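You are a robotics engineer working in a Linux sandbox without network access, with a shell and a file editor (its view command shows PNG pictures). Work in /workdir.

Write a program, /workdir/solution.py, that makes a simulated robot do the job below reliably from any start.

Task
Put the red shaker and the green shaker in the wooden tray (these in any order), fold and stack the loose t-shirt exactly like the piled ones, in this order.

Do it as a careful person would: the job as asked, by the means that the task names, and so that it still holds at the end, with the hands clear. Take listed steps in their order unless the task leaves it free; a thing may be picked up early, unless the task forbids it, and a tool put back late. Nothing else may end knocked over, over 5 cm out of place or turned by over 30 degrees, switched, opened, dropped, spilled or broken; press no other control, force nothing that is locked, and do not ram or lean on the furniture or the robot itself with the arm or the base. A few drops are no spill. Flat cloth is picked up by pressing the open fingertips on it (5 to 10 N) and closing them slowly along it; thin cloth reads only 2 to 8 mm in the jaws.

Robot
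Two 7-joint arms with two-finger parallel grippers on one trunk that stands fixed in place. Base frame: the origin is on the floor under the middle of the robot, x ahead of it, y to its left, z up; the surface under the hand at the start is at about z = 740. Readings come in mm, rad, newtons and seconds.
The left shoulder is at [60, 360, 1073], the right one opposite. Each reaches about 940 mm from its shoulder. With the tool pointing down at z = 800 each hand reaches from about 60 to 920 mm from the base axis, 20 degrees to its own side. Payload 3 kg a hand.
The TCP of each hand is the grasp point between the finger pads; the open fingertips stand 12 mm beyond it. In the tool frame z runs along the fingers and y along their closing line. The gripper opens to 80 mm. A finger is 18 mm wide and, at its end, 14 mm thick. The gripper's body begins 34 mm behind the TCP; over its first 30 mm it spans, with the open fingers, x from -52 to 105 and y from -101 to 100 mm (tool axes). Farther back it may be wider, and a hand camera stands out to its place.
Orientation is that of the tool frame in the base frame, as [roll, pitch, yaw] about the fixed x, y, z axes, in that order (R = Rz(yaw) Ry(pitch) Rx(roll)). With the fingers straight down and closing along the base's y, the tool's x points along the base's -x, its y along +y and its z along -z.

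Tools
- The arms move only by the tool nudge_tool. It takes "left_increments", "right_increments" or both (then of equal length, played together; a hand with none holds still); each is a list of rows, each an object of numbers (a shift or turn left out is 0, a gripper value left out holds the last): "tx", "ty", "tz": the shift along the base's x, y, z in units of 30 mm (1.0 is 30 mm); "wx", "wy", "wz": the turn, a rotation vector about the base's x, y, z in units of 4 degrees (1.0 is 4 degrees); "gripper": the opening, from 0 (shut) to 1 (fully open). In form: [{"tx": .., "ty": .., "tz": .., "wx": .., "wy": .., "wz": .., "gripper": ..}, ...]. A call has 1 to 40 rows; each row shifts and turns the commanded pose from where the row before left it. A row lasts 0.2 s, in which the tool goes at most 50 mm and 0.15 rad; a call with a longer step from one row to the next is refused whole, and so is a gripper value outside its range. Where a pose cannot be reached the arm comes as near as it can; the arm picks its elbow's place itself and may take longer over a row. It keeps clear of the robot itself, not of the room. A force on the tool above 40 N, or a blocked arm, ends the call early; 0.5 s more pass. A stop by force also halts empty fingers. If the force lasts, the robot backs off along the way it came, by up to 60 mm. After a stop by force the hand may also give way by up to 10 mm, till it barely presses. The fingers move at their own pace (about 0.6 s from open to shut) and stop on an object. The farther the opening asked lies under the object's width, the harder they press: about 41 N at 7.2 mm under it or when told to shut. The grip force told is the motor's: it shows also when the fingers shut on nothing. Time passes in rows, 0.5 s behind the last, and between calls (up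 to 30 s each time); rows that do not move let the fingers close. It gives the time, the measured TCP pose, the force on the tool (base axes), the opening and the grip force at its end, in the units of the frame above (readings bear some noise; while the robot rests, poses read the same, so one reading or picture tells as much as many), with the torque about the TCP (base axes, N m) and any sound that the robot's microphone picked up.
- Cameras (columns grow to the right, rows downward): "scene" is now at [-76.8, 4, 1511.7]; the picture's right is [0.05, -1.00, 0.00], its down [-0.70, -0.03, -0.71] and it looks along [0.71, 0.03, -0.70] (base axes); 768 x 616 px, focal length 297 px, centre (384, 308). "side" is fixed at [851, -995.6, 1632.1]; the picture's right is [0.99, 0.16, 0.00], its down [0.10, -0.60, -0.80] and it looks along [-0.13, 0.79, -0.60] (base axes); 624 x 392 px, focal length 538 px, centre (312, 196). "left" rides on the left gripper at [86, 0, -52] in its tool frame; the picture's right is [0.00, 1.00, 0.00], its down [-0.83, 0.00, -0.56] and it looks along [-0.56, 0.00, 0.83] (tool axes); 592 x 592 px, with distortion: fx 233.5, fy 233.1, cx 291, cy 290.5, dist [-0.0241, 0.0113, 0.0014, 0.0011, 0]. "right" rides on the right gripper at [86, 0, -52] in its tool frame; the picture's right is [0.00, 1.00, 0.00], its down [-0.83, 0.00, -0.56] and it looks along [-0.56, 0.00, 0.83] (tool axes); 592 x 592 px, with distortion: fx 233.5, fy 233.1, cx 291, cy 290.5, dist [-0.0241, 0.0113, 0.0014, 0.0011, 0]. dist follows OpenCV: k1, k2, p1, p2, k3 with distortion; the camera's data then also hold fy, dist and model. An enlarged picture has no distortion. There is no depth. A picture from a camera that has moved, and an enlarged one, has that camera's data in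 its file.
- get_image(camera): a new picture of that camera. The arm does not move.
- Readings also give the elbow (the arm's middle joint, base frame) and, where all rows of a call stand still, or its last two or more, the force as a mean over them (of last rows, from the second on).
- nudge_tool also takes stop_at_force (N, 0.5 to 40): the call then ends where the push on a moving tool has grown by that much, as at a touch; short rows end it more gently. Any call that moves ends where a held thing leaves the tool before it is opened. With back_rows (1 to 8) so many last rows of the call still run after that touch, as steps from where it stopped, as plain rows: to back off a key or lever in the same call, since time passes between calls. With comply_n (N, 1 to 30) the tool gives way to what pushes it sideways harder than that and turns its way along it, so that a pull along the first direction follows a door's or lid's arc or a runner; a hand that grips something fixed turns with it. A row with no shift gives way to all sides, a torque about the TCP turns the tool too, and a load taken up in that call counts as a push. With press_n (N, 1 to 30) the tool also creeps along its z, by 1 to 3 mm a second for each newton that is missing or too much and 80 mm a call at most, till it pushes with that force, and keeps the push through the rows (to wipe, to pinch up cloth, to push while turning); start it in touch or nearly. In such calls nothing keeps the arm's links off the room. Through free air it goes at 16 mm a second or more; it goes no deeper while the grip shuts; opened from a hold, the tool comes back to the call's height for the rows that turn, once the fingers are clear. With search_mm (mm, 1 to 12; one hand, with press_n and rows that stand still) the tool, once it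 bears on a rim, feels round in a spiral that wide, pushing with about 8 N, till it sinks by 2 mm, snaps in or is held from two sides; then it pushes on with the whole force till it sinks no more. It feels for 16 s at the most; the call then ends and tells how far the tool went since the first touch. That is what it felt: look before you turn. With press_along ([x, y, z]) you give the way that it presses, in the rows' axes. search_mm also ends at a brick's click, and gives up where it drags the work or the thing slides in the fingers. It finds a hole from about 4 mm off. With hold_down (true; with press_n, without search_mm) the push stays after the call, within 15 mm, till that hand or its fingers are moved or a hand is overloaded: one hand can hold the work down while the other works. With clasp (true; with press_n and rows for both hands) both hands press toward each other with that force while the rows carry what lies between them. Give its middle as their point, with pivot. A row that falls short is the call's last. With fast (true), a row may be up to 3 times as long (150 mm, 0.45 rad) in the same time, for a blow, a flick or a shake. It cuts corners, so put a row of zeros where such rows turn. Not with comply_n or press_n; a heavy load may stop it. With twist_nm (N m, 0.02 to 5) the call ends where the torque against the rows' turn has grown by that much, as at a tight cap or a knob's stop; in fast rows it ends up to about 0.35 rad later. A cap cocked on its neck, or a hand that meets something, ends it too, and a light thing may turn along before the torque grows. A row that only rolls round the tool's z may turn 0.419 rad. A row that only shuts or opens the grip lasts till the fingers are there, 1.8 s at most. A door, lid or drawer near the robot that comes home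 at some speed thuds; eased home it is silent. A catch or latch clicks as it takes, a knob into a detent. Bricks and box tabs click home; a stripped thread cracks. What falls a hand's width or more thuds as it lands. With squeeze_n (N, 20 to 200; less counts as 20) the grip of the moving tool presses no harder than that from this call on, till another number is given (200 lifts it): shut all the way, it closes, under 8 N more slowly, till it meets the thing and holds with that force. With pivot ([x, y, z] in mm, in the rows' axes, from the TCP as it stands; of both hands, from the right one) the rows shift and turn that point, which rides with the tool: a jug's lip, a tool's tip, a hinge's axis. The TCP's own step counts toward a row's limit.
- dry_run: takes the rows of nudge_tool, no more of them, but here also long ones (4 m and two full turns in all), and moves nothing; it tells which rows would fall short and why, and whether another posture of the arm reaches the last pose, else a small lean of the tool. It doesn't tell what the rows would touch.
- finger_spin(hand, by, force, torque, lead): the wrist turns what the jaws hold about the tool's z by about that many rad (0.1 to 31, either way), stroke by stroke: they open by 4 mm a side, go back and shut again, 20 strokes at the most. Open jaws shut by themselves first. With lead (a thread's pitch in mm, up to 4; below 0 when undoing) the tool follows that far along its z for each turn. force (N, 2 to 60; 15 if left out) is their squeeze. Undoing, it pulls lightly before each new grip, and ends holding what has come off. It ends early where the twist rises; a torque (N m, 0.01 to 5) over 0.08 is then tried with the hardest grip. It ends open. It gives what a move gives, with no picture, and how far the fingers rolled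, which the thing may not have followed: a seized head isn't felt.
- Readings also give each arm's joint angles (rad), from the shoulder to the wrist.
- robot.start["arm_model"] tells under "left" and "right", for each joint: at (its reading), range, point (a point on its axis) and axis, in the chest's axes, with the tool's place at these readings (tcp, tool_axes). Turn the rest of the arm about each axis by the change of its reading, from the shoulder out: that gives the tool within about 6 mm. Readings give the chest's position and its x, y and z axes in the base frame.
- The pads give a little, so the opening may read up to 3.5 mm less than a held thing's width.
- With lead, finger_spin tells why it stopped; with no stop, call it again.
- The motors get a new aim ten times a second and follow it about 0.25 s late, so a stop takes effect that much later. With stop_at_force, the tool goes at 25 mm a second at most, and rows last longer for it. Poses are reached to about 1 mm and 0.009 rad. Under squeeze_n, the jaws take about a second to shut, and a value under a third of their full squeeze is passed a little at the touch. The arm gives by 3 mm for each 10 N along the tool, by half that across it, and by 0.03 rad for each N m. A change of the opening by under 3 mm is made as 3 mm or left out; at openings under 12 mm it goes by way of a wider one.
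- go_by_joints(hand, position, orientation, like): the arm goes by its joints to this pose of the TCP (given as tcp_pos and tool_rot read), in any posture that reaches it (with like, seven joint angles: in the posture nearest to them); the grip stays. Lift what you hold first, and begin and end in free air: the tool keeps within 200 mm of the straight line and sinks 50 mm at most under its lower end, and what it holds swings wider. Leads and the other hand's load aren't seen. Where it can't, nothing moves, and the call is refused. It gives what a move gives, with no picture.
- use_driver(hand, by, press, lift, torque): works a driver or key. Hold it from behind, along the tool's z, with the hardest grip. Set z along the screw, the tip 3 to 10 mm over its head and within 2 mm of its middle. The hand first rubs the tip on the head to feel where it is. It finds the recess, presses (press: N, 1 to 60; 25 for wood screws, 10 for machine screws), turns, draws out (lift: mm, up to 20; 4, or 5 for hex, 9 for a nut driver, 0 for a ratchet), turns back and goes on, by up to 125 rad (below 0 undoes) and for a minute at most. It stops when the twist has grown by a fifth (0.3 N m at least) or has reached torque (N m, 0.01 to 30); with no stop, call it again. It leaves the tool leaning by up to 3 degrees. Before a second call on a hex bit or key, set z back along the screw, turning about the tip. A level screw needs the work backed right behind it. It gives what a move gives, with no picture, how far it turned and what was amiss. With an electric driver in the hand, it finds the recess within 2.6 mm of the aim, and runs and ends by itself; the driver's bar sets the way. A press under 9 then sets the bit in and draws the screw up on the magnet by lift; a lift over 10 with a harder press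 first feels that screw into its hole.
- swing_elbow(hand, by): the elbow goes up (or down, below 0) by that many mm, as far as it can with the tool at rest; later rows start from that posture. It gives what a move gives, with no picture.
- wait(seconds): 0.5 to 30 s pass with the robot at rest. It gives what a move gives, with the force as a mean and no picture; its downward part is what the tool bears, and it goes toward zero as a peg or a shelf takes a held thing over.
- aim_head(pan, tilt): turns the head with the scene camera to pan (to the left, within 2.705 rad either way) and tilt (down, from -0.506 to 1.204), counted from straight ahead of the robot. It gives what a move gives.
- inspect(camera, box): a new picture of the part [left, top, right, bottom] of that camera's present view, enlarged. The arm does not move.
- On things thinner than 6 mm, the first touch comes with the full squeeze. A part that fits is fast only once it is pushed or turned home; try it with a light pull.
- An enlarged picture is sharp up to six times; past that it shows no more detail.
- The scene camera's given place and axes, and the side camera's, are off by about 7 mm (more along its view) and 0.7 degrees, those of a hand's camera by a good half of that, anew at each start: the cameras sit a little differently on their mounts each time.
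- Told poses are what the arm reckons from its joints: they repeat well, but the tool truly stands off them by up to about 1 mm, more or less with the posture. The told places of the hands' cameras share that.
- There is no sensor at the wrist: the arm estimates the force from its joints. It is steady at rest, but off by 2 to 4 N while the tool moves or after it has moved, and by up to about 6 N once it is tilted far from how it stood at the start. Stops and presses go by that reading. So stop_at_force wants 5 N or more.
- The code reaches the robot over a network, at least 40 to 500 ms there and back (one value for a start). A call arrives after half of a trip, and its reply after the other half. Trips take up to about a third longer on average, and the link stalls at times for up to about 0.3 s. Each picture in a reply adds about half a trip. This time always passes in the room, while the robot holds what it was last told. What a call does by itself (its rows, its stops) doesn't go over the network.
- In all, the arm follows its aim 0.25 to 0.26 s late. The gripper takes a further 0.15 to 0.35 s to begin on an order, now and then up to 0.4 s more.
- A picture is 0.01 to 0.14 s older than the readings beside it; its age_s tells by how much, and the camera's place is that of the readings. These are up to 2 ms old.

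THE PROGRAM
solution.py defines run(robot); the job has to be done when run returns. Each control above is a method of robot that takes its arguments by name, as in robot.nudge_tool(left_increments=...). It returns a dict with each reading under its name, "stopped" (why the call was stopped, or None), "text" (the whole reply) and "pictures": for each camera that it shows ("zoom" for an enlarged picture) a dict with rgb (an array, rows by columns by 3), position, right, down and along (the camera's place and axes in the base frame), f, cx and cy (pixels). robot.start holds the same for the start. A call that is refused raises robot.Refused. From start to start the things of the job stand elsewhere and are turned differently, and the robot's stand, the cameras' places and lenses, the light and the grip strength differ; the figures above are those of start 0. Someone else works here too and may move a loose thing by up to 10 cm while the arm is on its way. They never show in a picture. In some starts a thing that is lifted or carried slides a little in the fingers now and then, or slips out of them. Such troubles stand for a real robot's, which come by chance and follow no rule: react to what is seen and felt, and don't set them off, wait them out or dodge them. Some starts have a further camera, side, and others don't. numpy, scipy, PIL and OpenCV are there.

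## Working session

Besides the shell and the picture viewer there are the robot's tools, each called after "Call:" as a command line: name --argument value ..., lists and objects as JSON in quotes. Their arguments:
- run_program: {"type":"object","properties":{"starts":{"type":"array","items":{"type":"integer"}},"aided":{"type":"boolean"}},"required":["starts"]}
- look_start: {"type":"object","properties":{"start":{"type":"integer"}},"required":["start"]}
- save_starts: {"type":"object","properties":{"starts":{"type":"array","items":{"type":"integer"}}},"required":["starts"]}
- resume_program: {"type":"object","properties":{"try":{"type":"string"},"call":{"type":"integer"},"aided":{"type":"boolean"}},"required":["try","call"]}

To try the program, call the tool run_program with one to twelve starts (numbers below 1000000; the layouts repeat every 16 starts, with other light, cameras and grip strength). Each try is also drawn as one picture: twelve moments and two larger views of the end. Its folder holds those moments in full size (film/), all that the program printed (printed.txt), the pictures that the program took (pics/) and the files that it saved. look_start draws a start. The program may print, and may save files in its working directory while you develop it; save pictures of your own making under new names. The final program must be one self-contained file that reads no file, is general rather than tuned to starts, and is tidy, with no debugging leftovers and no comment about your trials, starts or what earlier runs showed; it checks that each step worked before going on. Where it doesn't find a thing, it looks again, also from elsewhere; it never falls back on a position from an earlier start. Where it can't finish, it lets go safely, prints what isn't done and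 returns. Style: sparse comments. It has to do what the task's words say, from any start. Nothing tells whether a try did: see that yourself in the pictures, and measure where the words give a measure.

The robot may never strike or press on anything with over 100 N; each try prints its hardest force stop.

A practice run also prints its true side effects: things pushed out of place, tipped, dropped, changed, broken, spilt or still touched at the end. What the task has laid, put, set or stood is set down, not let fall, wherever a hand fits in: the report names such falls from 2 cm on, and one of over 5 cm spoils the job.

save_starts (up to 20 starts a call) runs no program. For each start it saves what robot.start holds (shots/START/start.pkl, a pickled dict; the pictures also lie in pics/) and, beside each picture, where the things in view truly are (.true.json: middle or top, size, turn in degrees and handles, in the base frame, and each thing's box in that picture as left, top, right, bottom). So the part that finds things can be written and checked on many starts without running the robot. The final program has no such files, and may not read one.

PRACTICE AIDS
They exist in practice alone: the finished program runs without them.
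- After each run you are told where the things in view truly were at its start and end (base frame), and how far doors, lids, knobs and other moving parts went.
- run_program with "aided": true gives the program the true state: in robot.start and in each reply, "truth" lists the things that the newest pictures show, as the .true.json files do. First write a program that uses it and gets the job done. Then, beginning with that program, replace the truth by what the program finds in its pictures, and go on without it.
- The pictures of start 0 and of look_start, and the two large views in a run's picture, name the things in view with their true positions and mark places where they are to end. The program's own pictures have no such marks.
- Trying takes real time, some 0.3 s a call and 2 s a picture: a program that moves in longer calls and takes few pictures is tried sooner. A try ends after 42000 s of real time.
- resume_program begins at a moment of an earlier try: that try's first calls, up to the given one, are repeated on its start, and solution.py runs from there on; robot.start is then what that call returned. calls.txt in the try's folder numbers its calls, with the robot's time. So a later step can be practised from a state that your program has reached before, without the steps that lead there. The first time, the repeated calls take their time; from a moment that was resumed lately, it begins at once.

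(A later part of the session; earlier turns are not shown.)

```bash
cd /workdir; cat src/c_bench.py src/d_shape.py
```

```text
# ---------------------------------------------------------------- the work place

TABLE_THICKNESS, SILL_ROOM = 25.0, 65.0


class Bench:
    """The table and what is on it, as the robot has seen and felt it."""

    def __init__(self, robot):
        self.arms = Arms(robot)
        CLOCK[0] = self.arms  # DEV
        self.table = 740.0
        self.touch = {}
        self.middle = self.front = self.back = self.clear = None

    def parked(self, hand):
        return pose((330.0, 600.0 * SIDE[hand]), self.table + 380)

    def park(self):
        arms = self.arms
        if any(np.abs(arms.aim[h] - self.parked(h)).max() > 0.01 for h in HANDS):
            low = [h for h in HANDS if arms.aim[h][2] < self.table + 170]
            rise = [{h: shifted(arms.aim[h], z=self.table + 170 - arms.aim[h][2]) for h in low}] if low else []
            arms.play(*rise, {h: self.parked(h) for h in HANDS})
        for hand in HANDS:
            if abs(arms.state[hand + '_joint angles'][2]) > 0.9:
                arms.travel(hand, self.parked(hand))

    def overview(self):
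        """An enlarged head-camera picture of the working part of the table."""
        corners = [[*(self.middle + [dx, dy]), self.table] for dx in (-230, 400) for dy in (-400, 520)]
        return self.arms.picture('scene', self.head_view.box_round(corners))

    def garments(self, picture):
        """The pile, which shows a print and is compact, and the loose shirt."""
        cloth = [b for b in picture.blobs(picture.colour('yellow'), self.table + 35, 100)
                 if 18000 < b.area < 250000 and b.share_around(picture.colour('grey')) > 0.4]
        printed = [b for b in cloth if b.solidity > 0.75 and b.share_inside(picture.colour('print')) > 0.03]
        pile = max(printed, key=lambda b: b.solidity, default=None)
        loose = max((b for b in cloth if b is not pile), key=lambda b: b.area, default=None)
        return pile, loose

    def survey(self):
        """Turns the head to the work, calibrates the cameras, maps the free table and feels its height."""
        arms = self.arms
        self.park()
        for pan in (None, 0.0, 0.5, -0.5):
            if pan is not None:
                arms.note(arms.robot.aim_head(pan=pan, tilt=0.8))
            pile, loose = self.garments(arms.picture('scene', [150, 150, 618, 470]))
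            if pile and loose:
                break
        else:
            raise Trouble('the pile and the loose t-shirt were not found')
        self.middle = (pile.centre + loose.centre) / 2
        arms.note(arms.robot.aim_head(pan=angle_of(self.middle + 100), tilt=0.8))
        self.head_view = arms.picture('scene')
        views = [('scene', self.overview())]
        for dx, dy, z, yaw, lean_x, lean_y in ((-90, 250, 250, 0, 0, 0), (-110, 230, 270, -0.7, -0.35, 0),
                                               (-30, 240, 210, -1.4, 0, 0.35), (30, 260, 260, -2.8, 0.3, 0)):
            arms.play({h: pose(self.middle + [dx, dy * SIDE[h]], self.table + z, yaw * SIDE[h],
                               (lean_x, lean_y * SIDE[h])) for h in HANDS}, {'rows': 1})
            views += [(h, arms.picture(h)) for h in HANDS]
        arms.mounts = calibrate(views, Grid(self.middle - [320, 620], self.middle + [480, 780], 2.0), self.table)
        for name, picture in views:
            picture.origin, picture.axes = picture.corrected(arms.mounts.get(name, np.zeros(6)))
        self.views = views
        self.find_edges(views[0][1])
        self.map_table(views[0][1])

    def find_edges(self, picture):
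        """The table's near edge, and how far the hands may go towards the wall and its sill."""
        grid = Grid(self.middle - [330, 100], self.middle + [620, 350], 2.0)
        x = grid.xy[:, 0, 0]
        floor = grid.sample(picture, picture.colour('brown'), self.table).mean(1) > 0.5
        foot = x[floor & (x < self.middle[0])].max(initial=x[0])
        self.front = foot + (foot - picture.origin[0]) * TABLE_THICKNESS / (picture.origin[2] - self.table)
        light = cv2.GaussianBlur(grid.sample(picture, picture.light, self.table), (0, 0), 1.5)
        step = np.median(np.gradient(light, axis=0), 1)
        step = np.abs(step - ndimage.median_filter(step, 21)) * (x > self.front + 480) * (x < self.front + 680)
        self.back = x[np.argmax(step > 0.6 * step.max())] - SILL_ROOM
        log('front', self.front, 'back', self.back)  # DEV

    def map_table(self, picture):
        """How far each place of the table lies from things and edges."""
        grid = self.grid = Grid(self.middle - [330, 520], self.middle + [520, 720], 3.0)
        grey = grid.sample(picture, picture.colour('grey'), self.table) > 0.5
        light = cv2.GaussianBlur(grid.sample(picture, picture.light, self.table), (0, 0), 1.2)
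        smooth = np.hypot(*np.gradient(light)) < 0.045
        labels, _ = ndimage.label(ndimage.binary_opening(grey & smooth, iterations=4))
        near = np.linalg.norm(grid.xy - self.middle, axis=-1) < 200
        bare = labels == np.bincount(labels[near & (labels > 0)]).argmax()
        specks, _ = ndimage.label(~bare)
        bare |= np.bincount(specks.ravel())[specks] < 80
        self.bare = bare
        self.clear = ndimage.distance_transform_edt(bare) * grid.cell
        cv2.imwrite('bare.png', bare[::-1, ::-1].astype(np.uint8) * 255)  # DEV

    def free_spot(self, hands, wanted):
        """A bare place near the wanted one that these hands reach."""
        xy = self.grid.xy
        beyond = np.max([np.linalg.norm(xy - self.arms.shoulder[h][:2], axis=-1) for h in hands], 0) - 750
        score = np.minimum(self.clear, 95) - 0.1 * np.linalg.norm(xy - wanted, axis=-1) - 2 * np.maximum(beyond, 0)
        return xy[np.unravel_index(score.argmax(), score.shape)]

    def feel_table(self, hand):
        """The told height at which this hand's open fingertips just touch the table."""
        arms = self.arms
        xy = self.free_spot([hand], self.middle + [-60, 100 * SIDE[hand]])
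        level = self.table + FINGERTIP
        arms.play({hand: pose(xy, level + 150), OTHER[hand]: self.parked(OTHER[hand]), 'grip': {hand: 30}},
                  {hand: pose(xy, level + 14)}, {'rows': 1})
        if arms.play({hand: pose(xy, level - 20), 'speed': 12}, stop_at_force=8):
            self.touch[hand] = arms.aim[hand][2]
        arms.play({hand: pose(xy, level + 150)})

    def leant(self, hand, p, most=0.4, slack=10.0):
        """The pose, leant away from the shoulder as far as the reach asks for."""
        outward = heading(self.arms.bearing(hand, p))
        for lean in np.arange(0, most + 0.01, 0.025):
            q = np.append(p[:4], p[4:] + lean * outward)
            if self.arms.slack(hand, q) >= slack:
                break
        return q


class ShakerStep:
    def __init__(self, bench):
        self.bench, self.arms = bench, bench.arms
        self.tray = None

    def look(self):
        """Where the shakers are, from the head or else from above with either hand."""
        bench, arms = self.bench, self.arms
        bench.park()
        eggs, tray = {}, None
        for camera, spot in (('scene', None), ('right', (60, -120)), ('left', (60, 200)), ('right', (120, -260))):
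            if spot is None:
                picture = bench.overview()
                bench.map_table(picture)
            else:
                above = bench.leant(camera, pose(bench.middle + spot, bench.table + 300))
                arms.play({camera: above, OTHER[camera]: bench.parked(OTHER[camera]), 'grip': {camera: FULL_OPENING}})
                picture = arms.picture(camera)
            tray = tray or find_tray(picture, bench.table)
            for colour in ('red', 'green'):
                blob = find_egg(picture, colour, bench.table)
                if blob is not None and colour not in eggs:
                    eggs[colour] = blob.centre
            if tray and len(eggs) == 2:
                break
        self.tray = tray or self.tray
        if self.tray is None:
            raise Trouble('the tray was not found')
        return eggs

    def run(self):
        """Gives the shakers that are not in the tray at the end."""
        for attempt in range(11):
            eggs = self.look()
            inside = [c for c, xy in eggs.items() if self.tray.room(xy) > -8]
            outside = sorted(set(eggs) - set(inside), key=lambda c: np.linalg.norm(eggs[c] - self.tray.centre))
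            log('eggs', eggs, 'tray', self.tray.centre, self.tray.angle, 'inside', inside)  # DEV
            if not outside or attempt == 10:
                return [c for c in ('red', 'green') if c not in inside]
            self.move(outside[0], eggs[outside[0]], inside[0] if inside else None, eggs)

    def move(self, colour, xy, inside, eggs):
        bench, arms = self.bench, self.arms
        filler = min(HANDS, key=lambda h: np.linalg.norm(self.tray.centre - arms.shoulder[h][:2]))
        grasp = pose(xy, bench.table + EGG_RADIUS)
        direct = arms.slack(filler, grasp) > -25 or arms.slack(filler, grasp) > arms.slack(OTHER[filler], grasp)
        hand = filler if direct else OTHER[filler]
        other = eggs[inside] if inside else None
        releases = egg_releases(bench, filler, self.tray, other)
        if not releases:
            raise Trouble('the tray is out of reach')
        if not self.pick(hand, colour, xy, releases[0][3] if direct else 0.0):
            return
        if direct:
            for release in self.aim_at_tray(hand, releases[0], inside, other)[:6]:
                if not self.holding(hand) or self.set_down(hand, release):
                    return
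        for _ in range(3):
            if self.holding(hand):
                spot = bench.free_spot(HANDS, (xy + self.tray.centre) / 2)
                yaw = arms.yaw_near(hand, spot, 0.0, 0.0)
                if self.set_down(hand, pose(spot, bench.table + EGG_RADIUS + EGG_GRIP_ABOVE + 1, yaw)):
                    return
                xy = bench.middle - [100, 0]

    def holding(self, hand):
        return 30 < self.arms.opening(hand) < 58

    def pick(self, hand, colour, xy, yaw):
        bench, arms = self.bench, self.arms
        above = bench.leant(hand, pose(xy, bench.table + 150))
        arms.play({hand: above, OTHER[hand]: bench.parked(OTHER[hand]), 'grip': {hand: FULL_OPENING}})
        grasp = None
        for _ in range(5):
            blob = find_egg(arms.picture(hand), colour, bench.table, xy)
            if blob is None:
                return False
            seen, axis = fit_egg(blob)
            settled = grasp is not None and np.linalg.norm(seen - xy) < 8 and abs(wrap(axis - yaw, math.pi)) < 0.3
            xy, yaw = seen, arms.yaw_near(hand, seen, axis, yaw)
            grasp = bench.leant(hand, pose(xy, bench.table + EGG_RADIUS + EGG_GRIP_ABOVE, yaw))
            if xy[0] + rotation(grasp).apply(HAND_HULL)[:, 0].max() > bench.back:
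                yaw = grasp[3] = arms.yaw_near(hand, seen, axis, 0.0)
            grasp[:3] = np.append(xy, blob.z) - EGG_GRIP_ABOVE * rotation(grasp).apply([0, 0, 1])
            grasp[2] = max(grasp[2], bench.table + 15 + 46 * abs(rotation(grasp).apply([0, 1, 0])[2]))
            log('egg', colour, xy, axis, grasp)  # DEV
            if settled:
                break
            arms.play({hand: shifted(grasp, z=95)})
        arms.play({hand: shifted(grasp, z=45), 'grip': {hand: 64}}, {hand: grasp, 'speed': 70})
        if not arms.arrived(hand, grasp, 8):
            return False
        arms.play({'grip': {hand: 0}}, {'rows': 2}, squeeze_n=25)
        log('gripped', arms.opening(hand), arms.state[hand + '_finger_force'])  # DEV
        if not self.holding(hand):
            arms.play({'grip': {hand: 64}})
            return False
        arms.play({hand: shifted(grasp, z=30), 'speed': 80}, {hand: shifted(grasp, z=85), 'speed': 150})
        return self.holding(hand)

    def aim_at_tray(self, hand, release, inside, other):
        """Carries the shaker to the tray and looks again where there is room in it."""
        bench, arms = self.bench, self.arms
        outward = arms.bearing(hand, release)
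        camera_up = abs(release[3] - outward) > 1.8
        view = pose(self.tray.centre - (135 if camera_up else 60) * heading(outward), bench.table + 135,
                    outward - camera_up * SIDE[hand] * 3.0, camera_up * 0.5 * heading(outward))
        arms.play({hand: bench.leant(hand, view), 'speed': 200})
        if not self.holding(hand):
            return []
        picture = arms.picture(hand)
        tray = find_tray(picture, bench.table, self.tray.centre)
        if tray is None or np.abs(tray.half - self.tray.half).max() > 5:
            log('tray not seen well from the hand')  # DEV
            arms.play({hand: shifted(arms.aim[hand], (-120, 0), 30), 'speed': 200})
            tray = find_tray(arms.picture(hand), bench.table, self.tray.centre)
        if tray is not None and np.abs(tray.half - self.tray.half).max() < 5:
            self.tray = tray
        blob = inside and find_egg(picture, inside, bench.table + TRAY_WALL, self.tray.centre)
        log('tray', self.tray.centre, self.tray.angle, self.tray.half, 'other', blob.centre if blob else other)  # DEV
        return egg_releases(bench, hand, self.tray, blob.centre if blob else other)

    def set_down(self, hand, release):
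        """Opens the fingers only where the shaker is down; gives whether it let go."""
        arms = self.arms
        over = shifted(release, z=self.bench.table + 95 - release[2])
        way = [{hand: over, 'speed': 200}, {hand: shifted(release, z=42), 'speed': 80}]
        if not arms.feasible(*way, {hand: release}):
            return False
        if not arms.play(*way) and self.holding(hand):
            arms.play({hand: release}, stop_at_force=7)
        log('release', release, 'at', arms.aim[hand] - release, arms.force(hand), arms.opening(hand))  # DEV
        down = arms.arrived(hand, release, 9)
        if down:
            arms.play({'grip': {hand: arms.opening(hand) + 9}}, {'rows': 2}, squeeze_n=200)
        arms.play({hand: shifted(arms.aim[hand], z=45), 'speed': 70}, {hand: over})
        return down


# ---------------------------------------------------------------- the shirt's shape

# One half of the flat shirt: along its axis from the hem, and sideways.
HEM, ARMPIT, CUFF, SLEEVE, SHOULDER, NECK = (0, 155), (240, 157), (228, 191), (305, 254), (380, 142), (432, 53)
HALF_PATTERN = np.array([HEM, ARMPIT, CUFF, SLEEVE, SHOULDER, NECK, (420, 22)], float)
PATTERN = np.vstack([HALF_PATTERN, HALF_PATTERN[::-1] * [1, -1]])
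PRINT_MIDDLE, COLLAR_RISE = (260.0, 0.0), 12.0
STEP = 5.0


def resampled(polygon, step=STEP):
    """Evenly spaced points round a polygon, and their outward normals."""
    closed = np.vstack([polygon, polygon[:1]])
    along = np.append(0, np.cumsum(np.linalg.norm(np.diff(closed, axis=0), axis=1)))
    points = np.column_stack([np.interp(np.arange(0, along[-1], step), along, c) for c in closed.T])
    if cv2.contourArea(points.astype(np.float32), oriented=True) < 0:
        points = points[::-1]
    tangents = np.roll(points, -2, 0) - np.roll(points, 2, 0)
    return points, tangents[:, ::-1] * [1, -1] / np.maximum(np.linalg.norm(tangents, axis=1, keepdims=True), 1e-6)


def tidied(mask):
    return ndimage.binary_closing(ndimage.binary_opening(mask, iterations=2), iterations=3)


class Silhouette:
    """The largest patch of a mask of cloth, and where the print shows in it."""

    def __init__(self, grid, mask, printed):
        labels, count = ndimage.label(mask)
        if not count or np.bincount(labels[mask]).max() * grid.cell ** 2 < 4000:
            raise Trouble('the loose t-shirt is not in sight')
        mask = ndimage.binary_fill_holes(labels == np.bincount(labels[mask]).argmax())
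        printed = grid.xy[ndimage.binary_opening(printed & mask)]
        self.grid, self.mask, self.printed = grid, mask, printed if len(printed) > 30 else printed[:0]
        contour = max(cv2.findContours(mask.astype(np.uint8), cv2.RETR_EXTERNAL, cv2.CHAIN_APPROX_NONE)[0], key=len)
        outline = ndimage.gaussian_filter1d(grid.place(contour[:, 0, ::-1]), 1.2, axis=0, mode='wrap')
        self.points, self.normals = resampled(outline)
        self.points += self.normals * grid.cell / 2
        self.tree = spatial.cKDTree(np.hstack([self.points, 22 * self.normals]))
        self.area = mask.sum() * grid.cell ** 2
        self.centre = grid.xy[mask].mean(0)

    def tips(self):
        """The corners and lobes of the outline, each with the way that it points."""
        span = 7
        chords = self.points - (np.roll(self.points, span, 0) + np.roll(self.points, -span, 0)) / 2
        bulge = np.sum(chords * self.normals, 1)
        peaks = (bulge > 8) & (bulge == ndimage.maximum_filter1d(bulge, 11, mode='wrap'))
        return [(self.points[k], unit(chords[k])) for k in np.flatnonzero(peaks)]


def folded_pattern(near, far=-math.inf, start=0.0):
    """The pattern's outline once what lies beyond these lines is folded in."""
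    points = resampled(PATTERN, 1.0)[0]
    points = points[(points[:, 1] < near) & (points[:, 1] > far)]
    return np.maximum(points, [start, -math.inf])


def one_side_folded(crease):
    return folded_pattern(crease) if crease > 0 else folded_pattern(math.inf, crease)


def shoulder_line(sideways):
    return np.interp(abs(sideways), [NECK[1], SHOULDER[1]], [NECK[0], SHOULDER[0]])


class Fit:
    """A flat outline, laid where its edges run along the silhouette's."""

    def __init__(self, shape, origin, angle, outline=PATTERN):
        self.shape, self.origin, self.angle = shape, np.array(origin, float), angle
        self.points, self.normals = resampled(outline)
        for tolerance in (16, 14, 12, 10, 8, 7, 6):
            points, normals, gaps, weights = self.agreement(tolerance)
            middle = weights @ points / max(weights.sum(), 1e-9)
            arms = (points - middle) / 150
            slopes = np.column_stack([normals, arms[:, 0] * normals[:, 1] - arms[:, 1] * normals[:, 0]])
            move = np.linalg.solve(slopes.T * weights @ slopes + 0.5 * np.eye(3), slopes.T @ (weights * gaps))
            self.origin = placed(self.origin - middle, middle + move[:2], move[2] / 150)
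            self.angle += move[2] / 150
        self.matched = self.agreement(12)[3]
        outline = outline.astype(np.float32)
        self.beyond = np.array([-cv2.pointPolygonTest(outline, (float(a), float(b)), True)
                                for a, b in self.local(shape.points)])
        self.score = STEP * (self.matched.sum() - np.clip((self.beyond - 12) / 50, 0, 1).sum())
        if len(shape.printed):
            self.score += 150 - 2.5 * min(np.linalg.norm(shape.printed.mean(0) - self.place(PRINT_MIDDLE)), 100)

    def place(self, local):
        return placed(local, self.origin, self.angle)

    def local(self, points):
        return relative(points, self.origin, self.angle)

    def agreement(self, tolerance):
        points, normals = self.place(self.points), placed(self.normals, np.zeros(2), self.angle)
        unlike, nearest = self.shape.tree.query(np.hstack([points, 22 * normals]))
        gaps = np.sum((self.shape.points[nearest] - points) * normals, 1)
        return points, normals, gaps, np.exp(-0.5 * (unlike / (tolerance + 2)) ** 4)

    def seen(self, local, radius):
        """The share of the outline round this point that shows in the silhouette."""
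        return self.matched[np.linalg.norm(self.points - local, axis=1) < radius].mean()

    def edge(self, axis, sign, low, high):
        """Where the silhouette ends along (0) or across (1) the pattern, between two places on the other axis."""
        points, normals = self.local(self.shape.points), placed(self.shape.normals, np.zeros(2), -self.angle)
        chosen = (normals[:, axis] * sign > 0.5) & (points[:, 1 - axis] > low) & (points[:, 1 - axis] < high)
        return np.median(points[chosen, axis]) if chosen.any() else math.nan

    def site(self, local, radius=50):
        """Where a point near the outline lies, going by the edges next to it."""
        _, normals, gaps, weights = self.agreement(16)
        weights = weights * (np.linalg.norm(self.points - local, axis=1) < radius)
        return self.place(local) + np.linalg.solve(normals.T * weights @ normals + 0.7 * np.eye(2),
                                                   normals.T @ (weights * gaps))


def fit_pattern(shape, cell=12.0):
    """Lets pairs of like edges vote for where the pattern lies, and refines the best places."""
    points, normals = resampled(PATTERN)
    grid = Grid(shape.centre - 900, shape.centre + 900, cell)
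    places = []
    for angle in np.radians(np.arange(0, 360, 6)):
        i, j = np.nonzero(shape.normals @ placed(normals, np.zeros(2), angle).T > 0.97)
        origins = shape.points[i] - placed(points[j], np.zeros(2), angle)
        votes = np.zeros(grid.shape)
        np.add.at(votes, tuple(np.clip(np.round(grid.index(origins)).astype(int), 0, grid.shape[0] - 1).T), 1)
        votes = ndimage.gaussian_filter(votes, 0.8)
        peaks = np.argwhere((votes == ndimage.maximum_filter(votes, 5)) & (votes > 0.6 * votes.max()))
        places += [(votes[tuple(k)], grid.place(k), angle) for k in peaks]
    places.sort(key=lambda p: -p[0])
    return max((Fit(shape, origin, angle) for _, origin, angle in places[:70]), key=lambda f: f.score)


class Pile:
    """The folded shirts as a box: its middle, the way that the collars point, half sizes and height."""

    def __init__(self, blobs, table):
        self.table = table
        prints = [np.argwhere(b.picture.colour('red') & (b.filled() > 0))[:, ::-1] for b in blobs]
        if min(map(len, prints)) < 10:
            raise Trouble('the print of the piled shirts was not seen')

        def marks(height):
            return np.array([b.picture.on_level(p, table + height).mean(0) for b, p in zip(blobs, prints)])

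        self.height = min(np.arange(10.0, 100.0), key=lambda height: marks(height).var(0).sum())
        middle, mark = blobs[-1].centre, marks(self.height).mean(0)
        v = optimize.least_squares(lambda v: np.concatenate([b.misfit(self.corners(v[:2], v[2], v[3:])) for b in blobs]),
                                   [*middle, angle_of(middle - mark), 100.0, 90.0], loss='soft_l1', f_scale=2).x
        self.centre, self.angle, self.half = v[:2], v[2], v[3:]
        self.mark = relative(mark, self.centre, self.angle)

    def corners(self, centre, angle, half):
        rim = np.sign(COMPASS + 1e-6) * (half - 14) + 14 * COMPASS
        rims = [np.column_stack([rim, np.full(len(rim), z)]) for z in (8, self.height - 6)]
        collar = [(half[0] + COLLAR_RISE, k * NECK[1], self.height - 6) for k in (-1, 1)]
        return placed(np.vstack([*rims, collar]), centre, angle, self.table)

    def outline(self):
        return self.corners(self.centre, self.angle, self.half)[:, :2]

    def follow(self, blob):
        """Takes over the place of a patch that has the pile's outline, if it has been moved."""
        if blob is not None:
            v, misfit = blob.fit(lambda v: self.corners(v[:2], v[2], self.half), [*blob.centre, self.angle])
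            if misfit < 4 and (np.linalg.norm(v[:2] - self.centre) > 5 or abs(v[2] - self.angle) > 0.04):
                self.centre, self.angle = v[:2], v[2]
```

```bash
cd /workdir; cat src/e_cloth.py src/f_shirt.py
```

```text
# ---------------------------------------------------------------- handling cloth

class Cloth:
    """Looks at the shirt, pinches it, carries it and lets it go. A point is x, y and a height above the table."""

    def __init__(self, bench, tray):
        self.bench, self.arms, self.tray = bench, bench.arms, tray
        self.line, self.twist = 0.0, {}
        bench.park()
        picture = bench.overview()
        self.pile = self.measure_pile(picture)
        self.right, self.left = self.measure_room(picture)
        self.grid = Grid((bench.front + 2, self.right - 150), (bench.back + 20, self.left + 60), 2.0)

    def measure_pile(self, picture):
        bench, arms = self.bench, self.arms
        blob, _ = bench.garments(picture)
        if blob is None:
            raise Trouble('the pile was not found')
        hand = min(HANDS, key=lambda h: np.linalg.norm(blob.centre - arms.shoulder[h][:2]))
        arms.play({hand: pose(blob.centre + [40, 0], bench.table + 350), 'grip': {hand: FULL_OPENING}}, {'rows': 1})
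        above = self.patch_at(arms.picture(hand), blob.centre)
        if above is None:
            raise Trouble('the pile was not seen from above')
        return Pile([blob, above], bench.table)

    def patch_at(self, picture, xy):
        blobs = [b for b in picture.blobs(picture.colour('yellow'), self.bench.table + 35, 100)
                 if b.area > 18000 and np.linalg.norm(b.centre - xy) < 140]
        return min(blobs, key=lambda b: np.linalg.norm(b.centre - xy), default=None)

    def measure_room(self, picture):
        """From where to where along y the table is free beside the pile."""
        bench = self.bench
        bench.map_table(picture)
        grid = bench.grid
        cloth = ndimage.binary_dilation(grid.sample(picture, picture.colour('yellow'), bench.table) > 0.5, iterations=15)
        x, y = grid.xy[:, 0, 0], grid.xy[0, :, 1]
        taken = (~(bench.bare | cloth))[(x > bench.front + 40) & (x < bench.front + 320)].mean(0) > 0.1
        right = self.pile.outline()[:, 1].max()
        return right, y[taken & (y > right + 560)].min(initial=right + 750)

    def shadow(self, picture, thing, height, level):
        box = [(a, b, z) for a, b in (thing.half + 16) * [[1, 1], [1, -1], [-1, 1], [-1, -1]] for z in (0, height)]
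        seen = picture.onto_level(placed(box, thing.centre, thing.angle, self.bench.table), level)
        return self.grid.fill(cv2.convexHull(seen.astype(np.float32))[:, 0])

    def head_picture(self):
        corners = [[*self.grid.xy[i, j], self.bench.table] for i in (0, -1) for j in (0, -1)]
        corners += [[*xy, self.bench.table] for xy in self.pile.centre + 190 * COMPASS]
        return self.arms.picture('scene', self.bench.head_view.box_round(corners))

    def covered(self, picture, level):
        mask = self.grid.sample(picture, picture.colour('yellow') | picture.colour('red'), level) > 0.5
        mask &= ~self.shadow(picture, self.pile, self.pile.height + 5, level)
        mask &= ~self.shadow(picture, self.tray, TRAY_HEIGHT + 15, level)
        return tidied(mask)

    def look(self, thickness=6.0, park=True):
        if park:
            self.bench.park()
        picture, level = self.head_picture(), self.bench.table + thickness / 2
        if park:
            self.pile.follow(self.patch_at(picture, self.pile.centre))
        return Silhouette(self.grid, self.covered(picture, level), self.grid.sample(picture, picture.colour('red'), level) > 0.5)

    def look_hanging(self):
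        """The silhouette in the upright plane through both hands."""
        (x, right), left, top = self.tip('right'), self.tip('left')[1], self.arms.aim['left'][2]
        grid = Grid((self.bench.table + 4, right - 70), (top + 30, left + 110), 2.0)
        corners = [[x, grid.xy[i, j, 1], grid.xy[i, j, 0]] for i in (0, -1) for j in (0, -1)]
        picture = self.arms.picture('scene', self.bench.head_view.box_round(corners)).upright()
        yellow, red = (grid.sample(picture, picture.colour(c), -x) > 0.5 for c in ('yellow', 'red'))
        return Silhouette(grid, tidied(yellow | red), red)

    def footprint(self, shape):
        """The silhouette without what only seems covered, behind high folds."""
        bench, arms = self.bench, self.arms
        yaw = arms.bearing('left', shape.centre) - 0.95 * math.pi
        arms.travel('left', bench.leant('left', pose(shape.centre, bench.table + 300, yaw)))
        arms.play({'grip': {'left': FULL_OPENING}})
        picture = arms.picture('left')
        usable = np.ones(picture.light.shape)
        usable[int(picture.centre[1] + 0.22 * picture.focal[1]):] = 0
        bare = ~self.covered(picture, bench.table + 3) & (self.grid.sample(picture, usable, bench.table + 3) > 0.99)
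        return Silhouette(self.grid, ndimage.binary_opening(shape.mask & ~bare, iterations=2), np.zeros_like(bare))

    def at(self, hand, point, yaw, lean):
        """The pose with the fingertips at a point."""
        p = pose(point, self.bench.touch[hand] + point[2], yaw, lean)
        along = rotation(p).apply([0, 0, 1])
        p[:3] -= FINGERTIP * (along + [0, 0, 1]) - [0, 0, 6 * math.hypot(*along[:2])]
        return p

    def tip(self, hand):
        p = self.arms.aim[hand]
        return p[:2] + FINGERTIP * rotation(p).apply([0, 0, 1])[:2]

    def hits(self, p):
        hull = p[:3] + rotation(p).apply(HAND_HULL)
        floor = np.where(hull[:, 0] > self.bench.front - 15, 8.0, -100.0)
        for thing, height in ((self.pile, self.pile.height + 7), (self.tray, TRAY_HEIGHT + 20)):
            floor[(np.abs(relative(hull, thing.centre, thing.angle)) < thing.half + 12).all(1)] = height
        floor[hull[:, 1] > self.left] = 130
        floor[hull[:, 0] > self.bench.back] = 170
        return bool((hull[:, 2] < self.bench.table + floor).any())

    def carrying(self, hand, point, yaw, lean=np.zeros(2)):
        """The pose for holding cloth at a point, leant outward as far as the reach asks and the room allows."""
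        outward, p = heading(self.arms.bearing(hand, point)), self.at(hand, point, yaw, lean)
        for more in np.arange(0.05, 0.9, 0.05):
            further = self.at(hand, point, yaw, lean + more * outward)
            if self.arms.slack(hand, p) >= 12 or self.hits(further) or np.linalg.norm(further[4:]) > 0.95:
                break
            p = further
        return p

    def touching(self, hand, xy, yaw, least=0.0, turns=(0.0, 0.2, -0.2, 0.4, -0.4)):
        """A pose with both fingertips on the table, leant by at least so much towards the yaw; None if there is none."""
        outward = heading(self.arms.bearing(hand, xy))
        options = [(abs(turn) + 0.7 * abs(lean - least) + 3 * askew, turn, lean, askew)
                   for turn in turns for lean in np.arange(-0.6, 0.61, 0.05) for askew in (0.0, 0.08)
                   if lean > least - 0.01 or not least]
        for _, turn, lean, askew in sorted(options):
            across = leftward(heading(yaw + turn))
            p = self.at(hand, [*xy, 0.0], yaw + turn,
                        lean * heading(yaw + turn) + askew * np.sign(across @ outward) * across)
            if self.arms.slack(hand, p) >= 8 and not self.hits(p):
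                return p
        return None

    def pair_poses(self, sites):
        """Poses for pinching at two places, with the fingers closing across the line between them."""
        line = math.pi / 2 + wrap(angle_of(sites['left'] - sites['right']) - math.pi / 2)
        close = math.dist(*sites.values()) < 250
        far = max(HANDS, key=lambda h: sites[h][0])
        for lean in (0.35, 0.2, 0.05, -0.1, -0.3) if close else (0.0,):
            poses = {h: self.touching(h, sites[h], line - math.pi * (h == 'left'), lean if h == far else 0.35 * close,
                                      (0.0, 0.12, -0.12) if close else (0.0, 0.2, -0.2, 0.4, -0.4)) for h in HANDS}
            if -0.45 < line < 3.6 and all(p is not None for p in poses.values()):
                return poses
        return None

    def pinch(self, poses, opening, thickness=None):
        """Presses the open fingers on the cloth and shuts them; gives whether they hold it."""
        arms = self.arms

        def above(height):
            return {h: shifted(p, z=height) for h, p in poses.items()}

        for h, p in poses.items():
            arms.travel(h, shifted(p, (0, 110 * SIDE[h] * (len(poses) - 1)), 160))
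        way = [{**above(90), 'grip': dict.fromkeys(poses, opening)}]
        if thickness is None:
            arms.play(*way, above(35))
            arms.play(above(-4), stop_at_force=6)
        else:
            arms.play(*way, above(thickness + 25), {**above(thickness + 1), 'speed': 60})
        if any(np.linalg.norm(arms.measured(h, 0.0)[:2] - p[:2]) > 7 for h, p in poses.items()):
            return False
        log('down', hs(arms, *poses))  # DEV
        arms.play({**{h: arms.aim[h] for h in poses}, 'rows': V.get('settle', 4)}, {'grip': dict.fromkeys(poses, 0)}, {'rows': 1},
                  press_n=V.get('press', 7), squeeze_n=V.get('squeeze', 60))
        log('shut', hs(arms, *poses), 'dz', [round(arms.aim[h][2] - p[2], 1) for h, p in poses.items()])  # DEV
        return self.holds(poses)

    def holds(self, hands=HANDS):
        return all(0.15 < self.arms.opening(h) < 25 for h in hands)

    def join(self):
        """From here on the hands turn with the line between them."""
        self.line = math.pi / 2 + wrap(angle_of(self.tip('left') - self.tip('right')) - math.pi / 2)
        self.twist = {h: self.arms.aim[h][3] - self.line for h in HANDS}

    def both(self, points, line, **more):
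        """The step that takes both hands to these points. Close together, they lean away from each other."""
        spread = np.interp(math.dist(points['left'][:2], points['right'][:2]), [190, 280], [0.33, 0.0])
        step = {}
        for h in HANDS:
            aside = abs(math.cos(line)) * np.interp(points[h][2], [10, 50], [0.0, 0.8])
            lean = -SIDE[h] * spread * (heading(line) + [0.0, aside])
            step[h] = self.carrying(h, points[h], line + self.twist[h], lean)
        return {**step, **more}

    def level(self, middle, line, span, height, **more):
        return self.both({h: [*(middle + SIDE[h] * span / 2 * heading(line)), height] for h in HANDS}, line, **more)

    def reaches(self, step):
        return all(self.arms.slack(h, step[h]) >= 6 for h in HANDS if h in step)

    def let_go(self, sweep=np.zeros(2), opening=30, hands=HANDS):
        """Opens the fingers and wipes the pinched pleat over in that direction."""
        arms = self.arms
        arms.play({'grip': dict.fromkeys(hands, opening)}, {'rows': 1},
                  {**{h: shifted(arms.aim[h], sweep, 2) for h in hands}, 'speed': 80},
                  {**{h: shifted(arms.aim[h], 1.3 * sweep, 70) for h in hands}, 'speed': 180}, squeeze_n=200)


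# ---------------------------------------------------------------- the shirt

HANG = 520.0
NORTH = math.pi / 2


class ShirtStep:
    """Spreads the shirt, lays it face up on both its sides, folds it in half and puts it on the pile."""

    def __init__(self, bench, tray):
        self.bench, self.arms, self.cloth = bench, bench.arms, Cloth(bench, tray)
        pile = self.cloth.pile
        self.width, self.length = 2 * pile.half[1] + 5, 2 * pile.half[0] + COLLAR_RISE + 12
        self.origin, self.angle, self.start = None, NORTH, 0.0
        log('pile', pile.centre, pile.angle, pile.half, pile.height, 'room', self.cloth.right, self.cloth.left, 'size', self.width, self.length)  # DEV

    def run(self):
        for _ in range(V.get('rounds', 12)):
            shape = self.cloth.look()
            fit = fit_pattern(shape)
            show(fit, 'any')  # DEV
            as_left = self.origin is not None and math.dist(fit.origin, self.origin) < 90 and abs(wrap(fit.angle - self.angle)) < 0.4
            hold = self.side_hold(fit) if fit.score > (480 if as_left else 600) else None
            self.origin = None
            if hold is None:
                self.spread(shape, fit)
            elif self.lay_from_side(*hold) and self.fold_in_half() and self.stack():
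                return
            self.put_down()
        raise Trouble('the t-shirt could not be folded')

    def put_down(self):
        """Lowers what a hand may still hold onto the free table and opens."""
        cloth, arms = self.cloth, self.arms
        holding = [h for h in HANDS if cloth.holds([h])]
        if any(arms.aim[h][2] > self.bench.table + 70 for h in holding):
            middle = np.array([self.bench.front + 180, (cloth.right + cloth.left) / 2 - 60])
            high = max(max(arms.aim[h][2] for h in holding) - self.bench.table, 150)
            for height in (high, 70):
                arms.play({**{h: self.bench.parked(h) for h in HANDS},
                           **{h: cloth.carrying(h, [*(middle + [0, 110 * SIDE[h]]), height], -SIDE[h] * NORTH) for h in holding}})
        if min(arms.opening(h) for h in HANDS) < 25:
            cloth.let_go()

    def first_hold(self, shape, fit):
        """Where the left hand takes the shirt: by a shoulder if one shows, else by an end that stands out."""
        places = []
        if fit.score > 600:
            places = [(fit.site((392, k * 75)), heading(fit.angle)) for k in (1, -1) if fit.seen((415, k * 75), 40) > 0.7]
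        shape = self.cloth.footprint(shape)
        tips = sorted(shape.tips(), key=lambda t: 0.4 * t[0][1] - np.linalg.norm(t[0] - shape.centre))
        log('tips', [t[0] for t in tips])  # DEV
        places += [(xy - 22 * way, way) for xy, way in tips] + [(shape.centre, heading(math.pi))]
        for xy, way in places:
            bearing = self.arms.bearing('left', xy)
            outward = way @ heading(bearing) > 0
            p = self.cloth.touching('left', xy, bearing - math.pi * outward, turns=(0.0, 0.2, 0.4))
            if p is not None:
                return p
        raise Trouble('the t-shirt is out of reach')

    def spread(self, shape, fit):
        """Hangs the shirt from one hand, takes its lowest end with the other, pulls it taut and lays it out."""
        cloth, arms, bench = self.cloth, self.arms, self.bench
        if not cloth.pinch({'left': self.first_hold(shape, fit)}, 50):
            return
        x, y = bench.front + 170, cloth.right + 130
        while not cloth.reaches({'left': cloth.carrying('left', [x, y, HANG], -NORTH)}):
            y += 10
        travel = min(400.0, cloth.left - 130 - y)
        hand = np.array([x, y + travel, HANG + 20 - travel])
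        stop = arms.play({'left': shifted(arms.aim['left'], z=50), 'speed': 130},
                         {'left': cloth.carrying('left', [x, y, HANG], -NORTH)}, {'rows': 2},
                         {'left': cloth.carrying('left', hand, -NORTH), 'speed': 200})
        if stop or not cloth.holds(['left']):
            return
        trail = cloth.look(park=False)
        ends = [(xy - 18 * way) for xy, way in trail.tips() if xy[1] < hand[1] - 90]
        ends.sort(key=lambda xy: -np.linalg.norm(xy - hand[:2]))
        log('ends', ends)  # DEV
        poses = [p for p in (cloth.touching('right', xy, NORTH) for xy in ends) if p is not None]
        if not poses or not cloth.pinch({'right': poses[0]}, 46, 5):
            return
        lying = np.linalg.norm(cloth.tip('right') - hand[:2])
        cloth.twist = {'left': -math.pi, 'right': 0.0}
        middle = np.array([bench.front + 150, min((cloth.right + cloth.left) / 2, cloth.right + 345)])
        if arms.play(cloth.level(middle, NORTH, math.hypot(lying, hand[2]) - 10, 390)) or not cloth.holds():
            return
        arms.play(cloth.level(middle, NORTH, min(lying + hand[2] + 40, 510), 390), stop_at_force=5)
        span = 0.96 * np.linalg.norm(cloth.tip('left') - cloth.tip('right'))
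        log('taut', span, lying, hand, hs(arms, *HANDS))  # DEV
        end = np.array([bench.front + 60, middle[1]])
        if cloth.holds() and not arms.play(self.hanging(end, span, 340, 30), {'rows': 2}, cloth.level(end, NORTH, span, 18, speed=200)):
            cloth.let_go(np.array([-10.0, 0.0]), 40)

    def hanging(self, end, span, height, drag):
        """The step to where a lay that ends here begins, as far out as the arms reach."""
        for ahead in np.arange(min(height + drag, self.bench.back - 40 - end[0]), 0, -10):
            step = self.cloth.level(end + [ahead, 0], NORTH, span, height)
            if self.cloth.reaches(step):
                return step
        raise Trouble('the table is out of reach')

    def side_hold(self, fit):
        """Pinches on the fold line of one side, at the shoulder and at the hem; at the hem's corner if only that shows."""
        crease, options = self.width / 2 + V.get('crease', 0), []
        upper = 'left' if math.sin(fit.angle) > -0.2 else 'right'
        for k in (1, -1):
            seen = [fit.seen(np.multiply(q, (1, k)), r) for q, r in (((405, 95), 45), ((0, 105), 45), ((60, 155), 60))]
            log('side', k, np.array(seen))  # DEV
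            clean = seen[1] > 0.75 and seen[2] > 0.6
            corner = fit.place(np.multiply(HEM, (1, k)))
            tips = [xy - 18 * way for xy, way in fit.shape.tips() if math.dist(xy, corner) < 100]
            if seen[0] < 0.65 or not (clean or tips):
                continue
            hem = fit.site((V.get('hem', 15), k * crease), 80) if clean else min(tips, key=lambda xy: math.dist(xy, corner))
            poses = self.cloth.pair_poses({upper: fit.site((shoulder_line(crease) - V.get('inset', 18), k * crease)), OTHER[upper]: hem})
            if poses:
                options.append((clean, k == -SIDE[upper], sum(seen), poses))
        if not options:
            return None
        clean, _, _, poses = max(options, key=lambda o: o[:3])
        return poses, SIDE[upper], clean

    def lay_from_side(self, poses, collar, clean):
        """Lifts the shirt on a fold line, so that this side hangs behind the body. If it then hangs well with the
        print in front, lays it on its other side too and gives True; else lays it out for the next try."""
        cloth, arms, half = self.cloth, self.arms, self.width / 2
        opening = V.get('opening', 26)
        if not cloth.pinch(poses, opening, 4):
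            return False
        cloth.join()
        tips = {h: cloth.tip(h) for h in HANDS}
        middle, span = (tips['left'] + tips['right']) / 2, math.dist(*tips.values())
        y = max(cloth.right + 80, min(-90.0, cloth.left - 500)) + 215 - 10 * collar
        second = max(self.bench.front + 45, 470.0)
        flat = second - self.width - V.get('loop', 8)
        depth = half + SLEEVE[1] - opening / 2 + (0 if clean else 15)
        above = np.array([flat + depth + 25 + V.get('drag', 50), y])
        if arms.play(cloth.level(middle, cloth.line, span + 2, 50, speed=140),
                     cloth.level((middle + above) / 2, (cloth.line + NORTH) / 2, span + 2, 0.8 * depth),
                     cloth.level(above, NORTH, span + 2, depth + 25), {'rows': 1}):
            return False
        taut = span + V.get('tension', 10) if clean else max(span + 12, 385)
        arms.play(cloth.level(above, NORTH, taut, depth + 25, speed=12), {'rows': 2}, stop_at_force=7)
        log('stretched', span, '->', math.dist(cloth.tip('left'), cloth.tip('right')), hs(arms, *HANDS))  # DEV
        span = math.dist(cloth.tip('left'), cloth.tip('right')) - 1
        if not cloth.holds():
            return False
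        shape = cloth.look_hanging()
        hem = y - collar * (span / 2 + 15)
        top = self.bench.table + depth + 25
        fit = Fit(shape, (top + opening / 2 - half, hem), collar * NORTH, one_side_folded(-collar * half))
        show(fit, 'hanging')  # DEV
        log('hanging', 'clean', clean, 'print', len(shape.printed), shape.printed.mean(0) - [top, hem] if len(shape.printed) else '', 'holds', fit.local([[top, cloth.tip(h)[1]] for h in HANDS]).tolist(), 'beyond', fit.beyond.max())  # DEV
        self.angle = collar * NORTH
        if clean and len(shape.printed):
            low = V.get('low', 120)
            way = [(flat + 0.62 * low, low), (flat + self.width - 25, self.width - 35), (second + 5, self.width - V.get('apex', 22)),
                   (second + 0.55 * self.width, 0.45 * self.width + 5), (second + self.width - 5, V.get('rest', 12))]
            if arms.play(*[cloth.level(np.array([x, y]), NORTH, span, z, speed=V.get('speed', 150)) for x, z in way]):
                return False
            log('laid', hs(arms, *HANDS))  # DEV
            cloth.let_go(np.array([V.get('sweep', 22.0), 0.0]))
            self.origin = np.array([second + half, hem])
            return True
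        end = np.array([self.bench.front + 20 + opening / 2, y])
        if not arms.play(self.hanging(end, span, depth + 25, 30), {'rows': 2}, cloth.level(end, NORTH, span, 9, speed=200)):
            cloth.let_go(np.array([-22.0, 0.0]))
            self.origin = np.array([end[0] - opening / 2 + half, hem])
        return False

    def refit(self, start, thickness, name):
        """Finds the partly folded shirt near where it was left."""
        shape, outline = self.cloth.look(thickness), folded_pattern(self.width / 2, -self.width / 2, start)
        middle = placed(resampled(outline)[0], self.origin, self.angle).mean(0)
        origins = [self.origin + shift * (shape.points.mean(0) - middle) for shift in (0, 1)]
        fit = max((Fit(shape, origin, self.angle + turn, outline) for origin in origins for turn in (-0.1, 0, 0.1)),
                  key=lambda f: f.score)
        self.origin, self.angle = fit.origin, fit.angle
        show(fit, name)  # DEV
        log('widths', [(a, round(fit.edge(1, -1, a, a + 50)), round(fit.edge(1, 1, a, a + 50))) for a in range(int(start) + 10, 350, 55) if np.isfinite(fit.edge(1, -1, a, a + 50) + fit.edge(1, 1, a, a + 50))], 'print', fit.local(shape.printed.mean(0)) if len(shape.printed) else None, 'beyond', fit.beyond.max())  # DEV
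        top_view(self, shape.centre)  # DEV
        return fit

    def fold_in_half(self):
        """Lifts the strip across its middle and lays it down with the collar's half on top."""
        cloth, arms = self.cloth, self.arms
        fit = self.refit(0.0, 16, 'strip')
        self.start = NECK[0] - self.length - V.get('half', 10)
        edges = [fit.edge(1, k, self.start - 30, self.start + 30) - k * V.get('edge', 18) for k in (1, -1)]
        if not abs(edges[0] - edges[1] + 36 - self.width) < 50:
            return False
        sites = sorted((fit.place((self.start, e)) for e in edges), key=lambda xy: xy[0])
        poses = cloth.pair_poses(dict(zip(('right', 'left'), sites)))
        if not poses or not cloth.pinch(poses, V.get('opening2', 32), 7):
            return False
        cloth.join()
        tips = {h: cloth.tip(h) for h in HANDS}
        middle, span = (tips['left'] + tips['right']) / 2, math.dist(*tips.values()) + V.get('tension2', 4)
        line = cloth.line + 0.2
        way, high = heading(fit.angle + 0.2), self.length + 25
        centre = [self.bench.front + 150, min(max(60.0, cloth.right + 240), cloth.left - 200)]
        end = centre - self.length / 2 * way
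        if arms.play(cloth.level(middle, cloth.line, span, 50, speed=120), cloth.level(middle, cloth.line, span, high, speed=150),
                     cloth.level(end + (high + V.get('drag2', 15)) * way, line, span, high, speed=180), {'rows': 2}) or not cloth.holds():
            return False
        snap(self.bench, True)  # DEV
        if arms.play(cloth.level(end, line, span, V.get('rest2', 16), speed=130)):
            return False
        log('halved', hs(arms, *HANDS))  # DEV
        cloth.let_go(-V.get('sweep', 22.0) * way)
        self.origin, self.angle = end - (self.start + 15) * way, fit.angle + 0.2
        return True

    def stack(self):
        cloth, arms, pile = self.cloth, self.arms, self.cloth.pile
        fit = self.refit(self.start + 8, 26, 'packet')
        edge = fit.edge(0, -1, -40, 40)
        across = np.mean([fit.edge(1, k, self.start + 30, self.start + 120) for k in (1, -1)])
        log('fold edge', edge, across)  # DEV
        if np.isnan(edge + across):
            return False
        p = cloth.touching('right', fit.place((edge + V.get('bite', 12), across)), wrap(fit.angle) + NORTH, turns=(0.0,))
        if p is None or not cloth.pinch({'right': p}, V.get('opening3', 40), 10):
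            return False
        self.carry_to_pile(NECK[0] - edge)
        return True

    def carry_to_pile(self, length):
        cloth, arms, pile = self.cloth, self.arms, self.cloth.pile
        way, yaw, here = heading(pile.angle), pile.angle + NORTH, cloth.tip('right')
        end = pile.centre + (COLLAR_RISE / 2 - length / 2 + V.get('final', 12)) * way
        high = pile.height + length + 15
        begin = end + (length + 10 + V.get('drag3', 0)) * way
        p, back = arms.aim['right'], heading(arms.aim['right'][3] - NORTH)
        if arms.play({'right': cloth.carrying('right', [*(here + 40 * back), 60], p[3]), 'speed': 120},
                     {'right': cloth.carrying('right', [*(here + 150 * back), high], p[3]), 'speed': 160},
                     {'right': cloth.carrying('right', [*begin, high], yaw), 'speed': 150}, {'rows': 3}) or not cloth.holds(['right']):
            return False
        log('over pile', hs(arms, 'right')); snap(self.bench, True)  # DEV
        arms.play({'right': cloth.carrying('right', [*end, pile.height + V.get('rest3', 14)], yaw), 'speed': 120})
        log('on pile', end, hs(arms, 'right'))  # DEV
        cloth.let_go(-V.get('sweep', 22.0) * way, 34, ['right'])
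        return True
```

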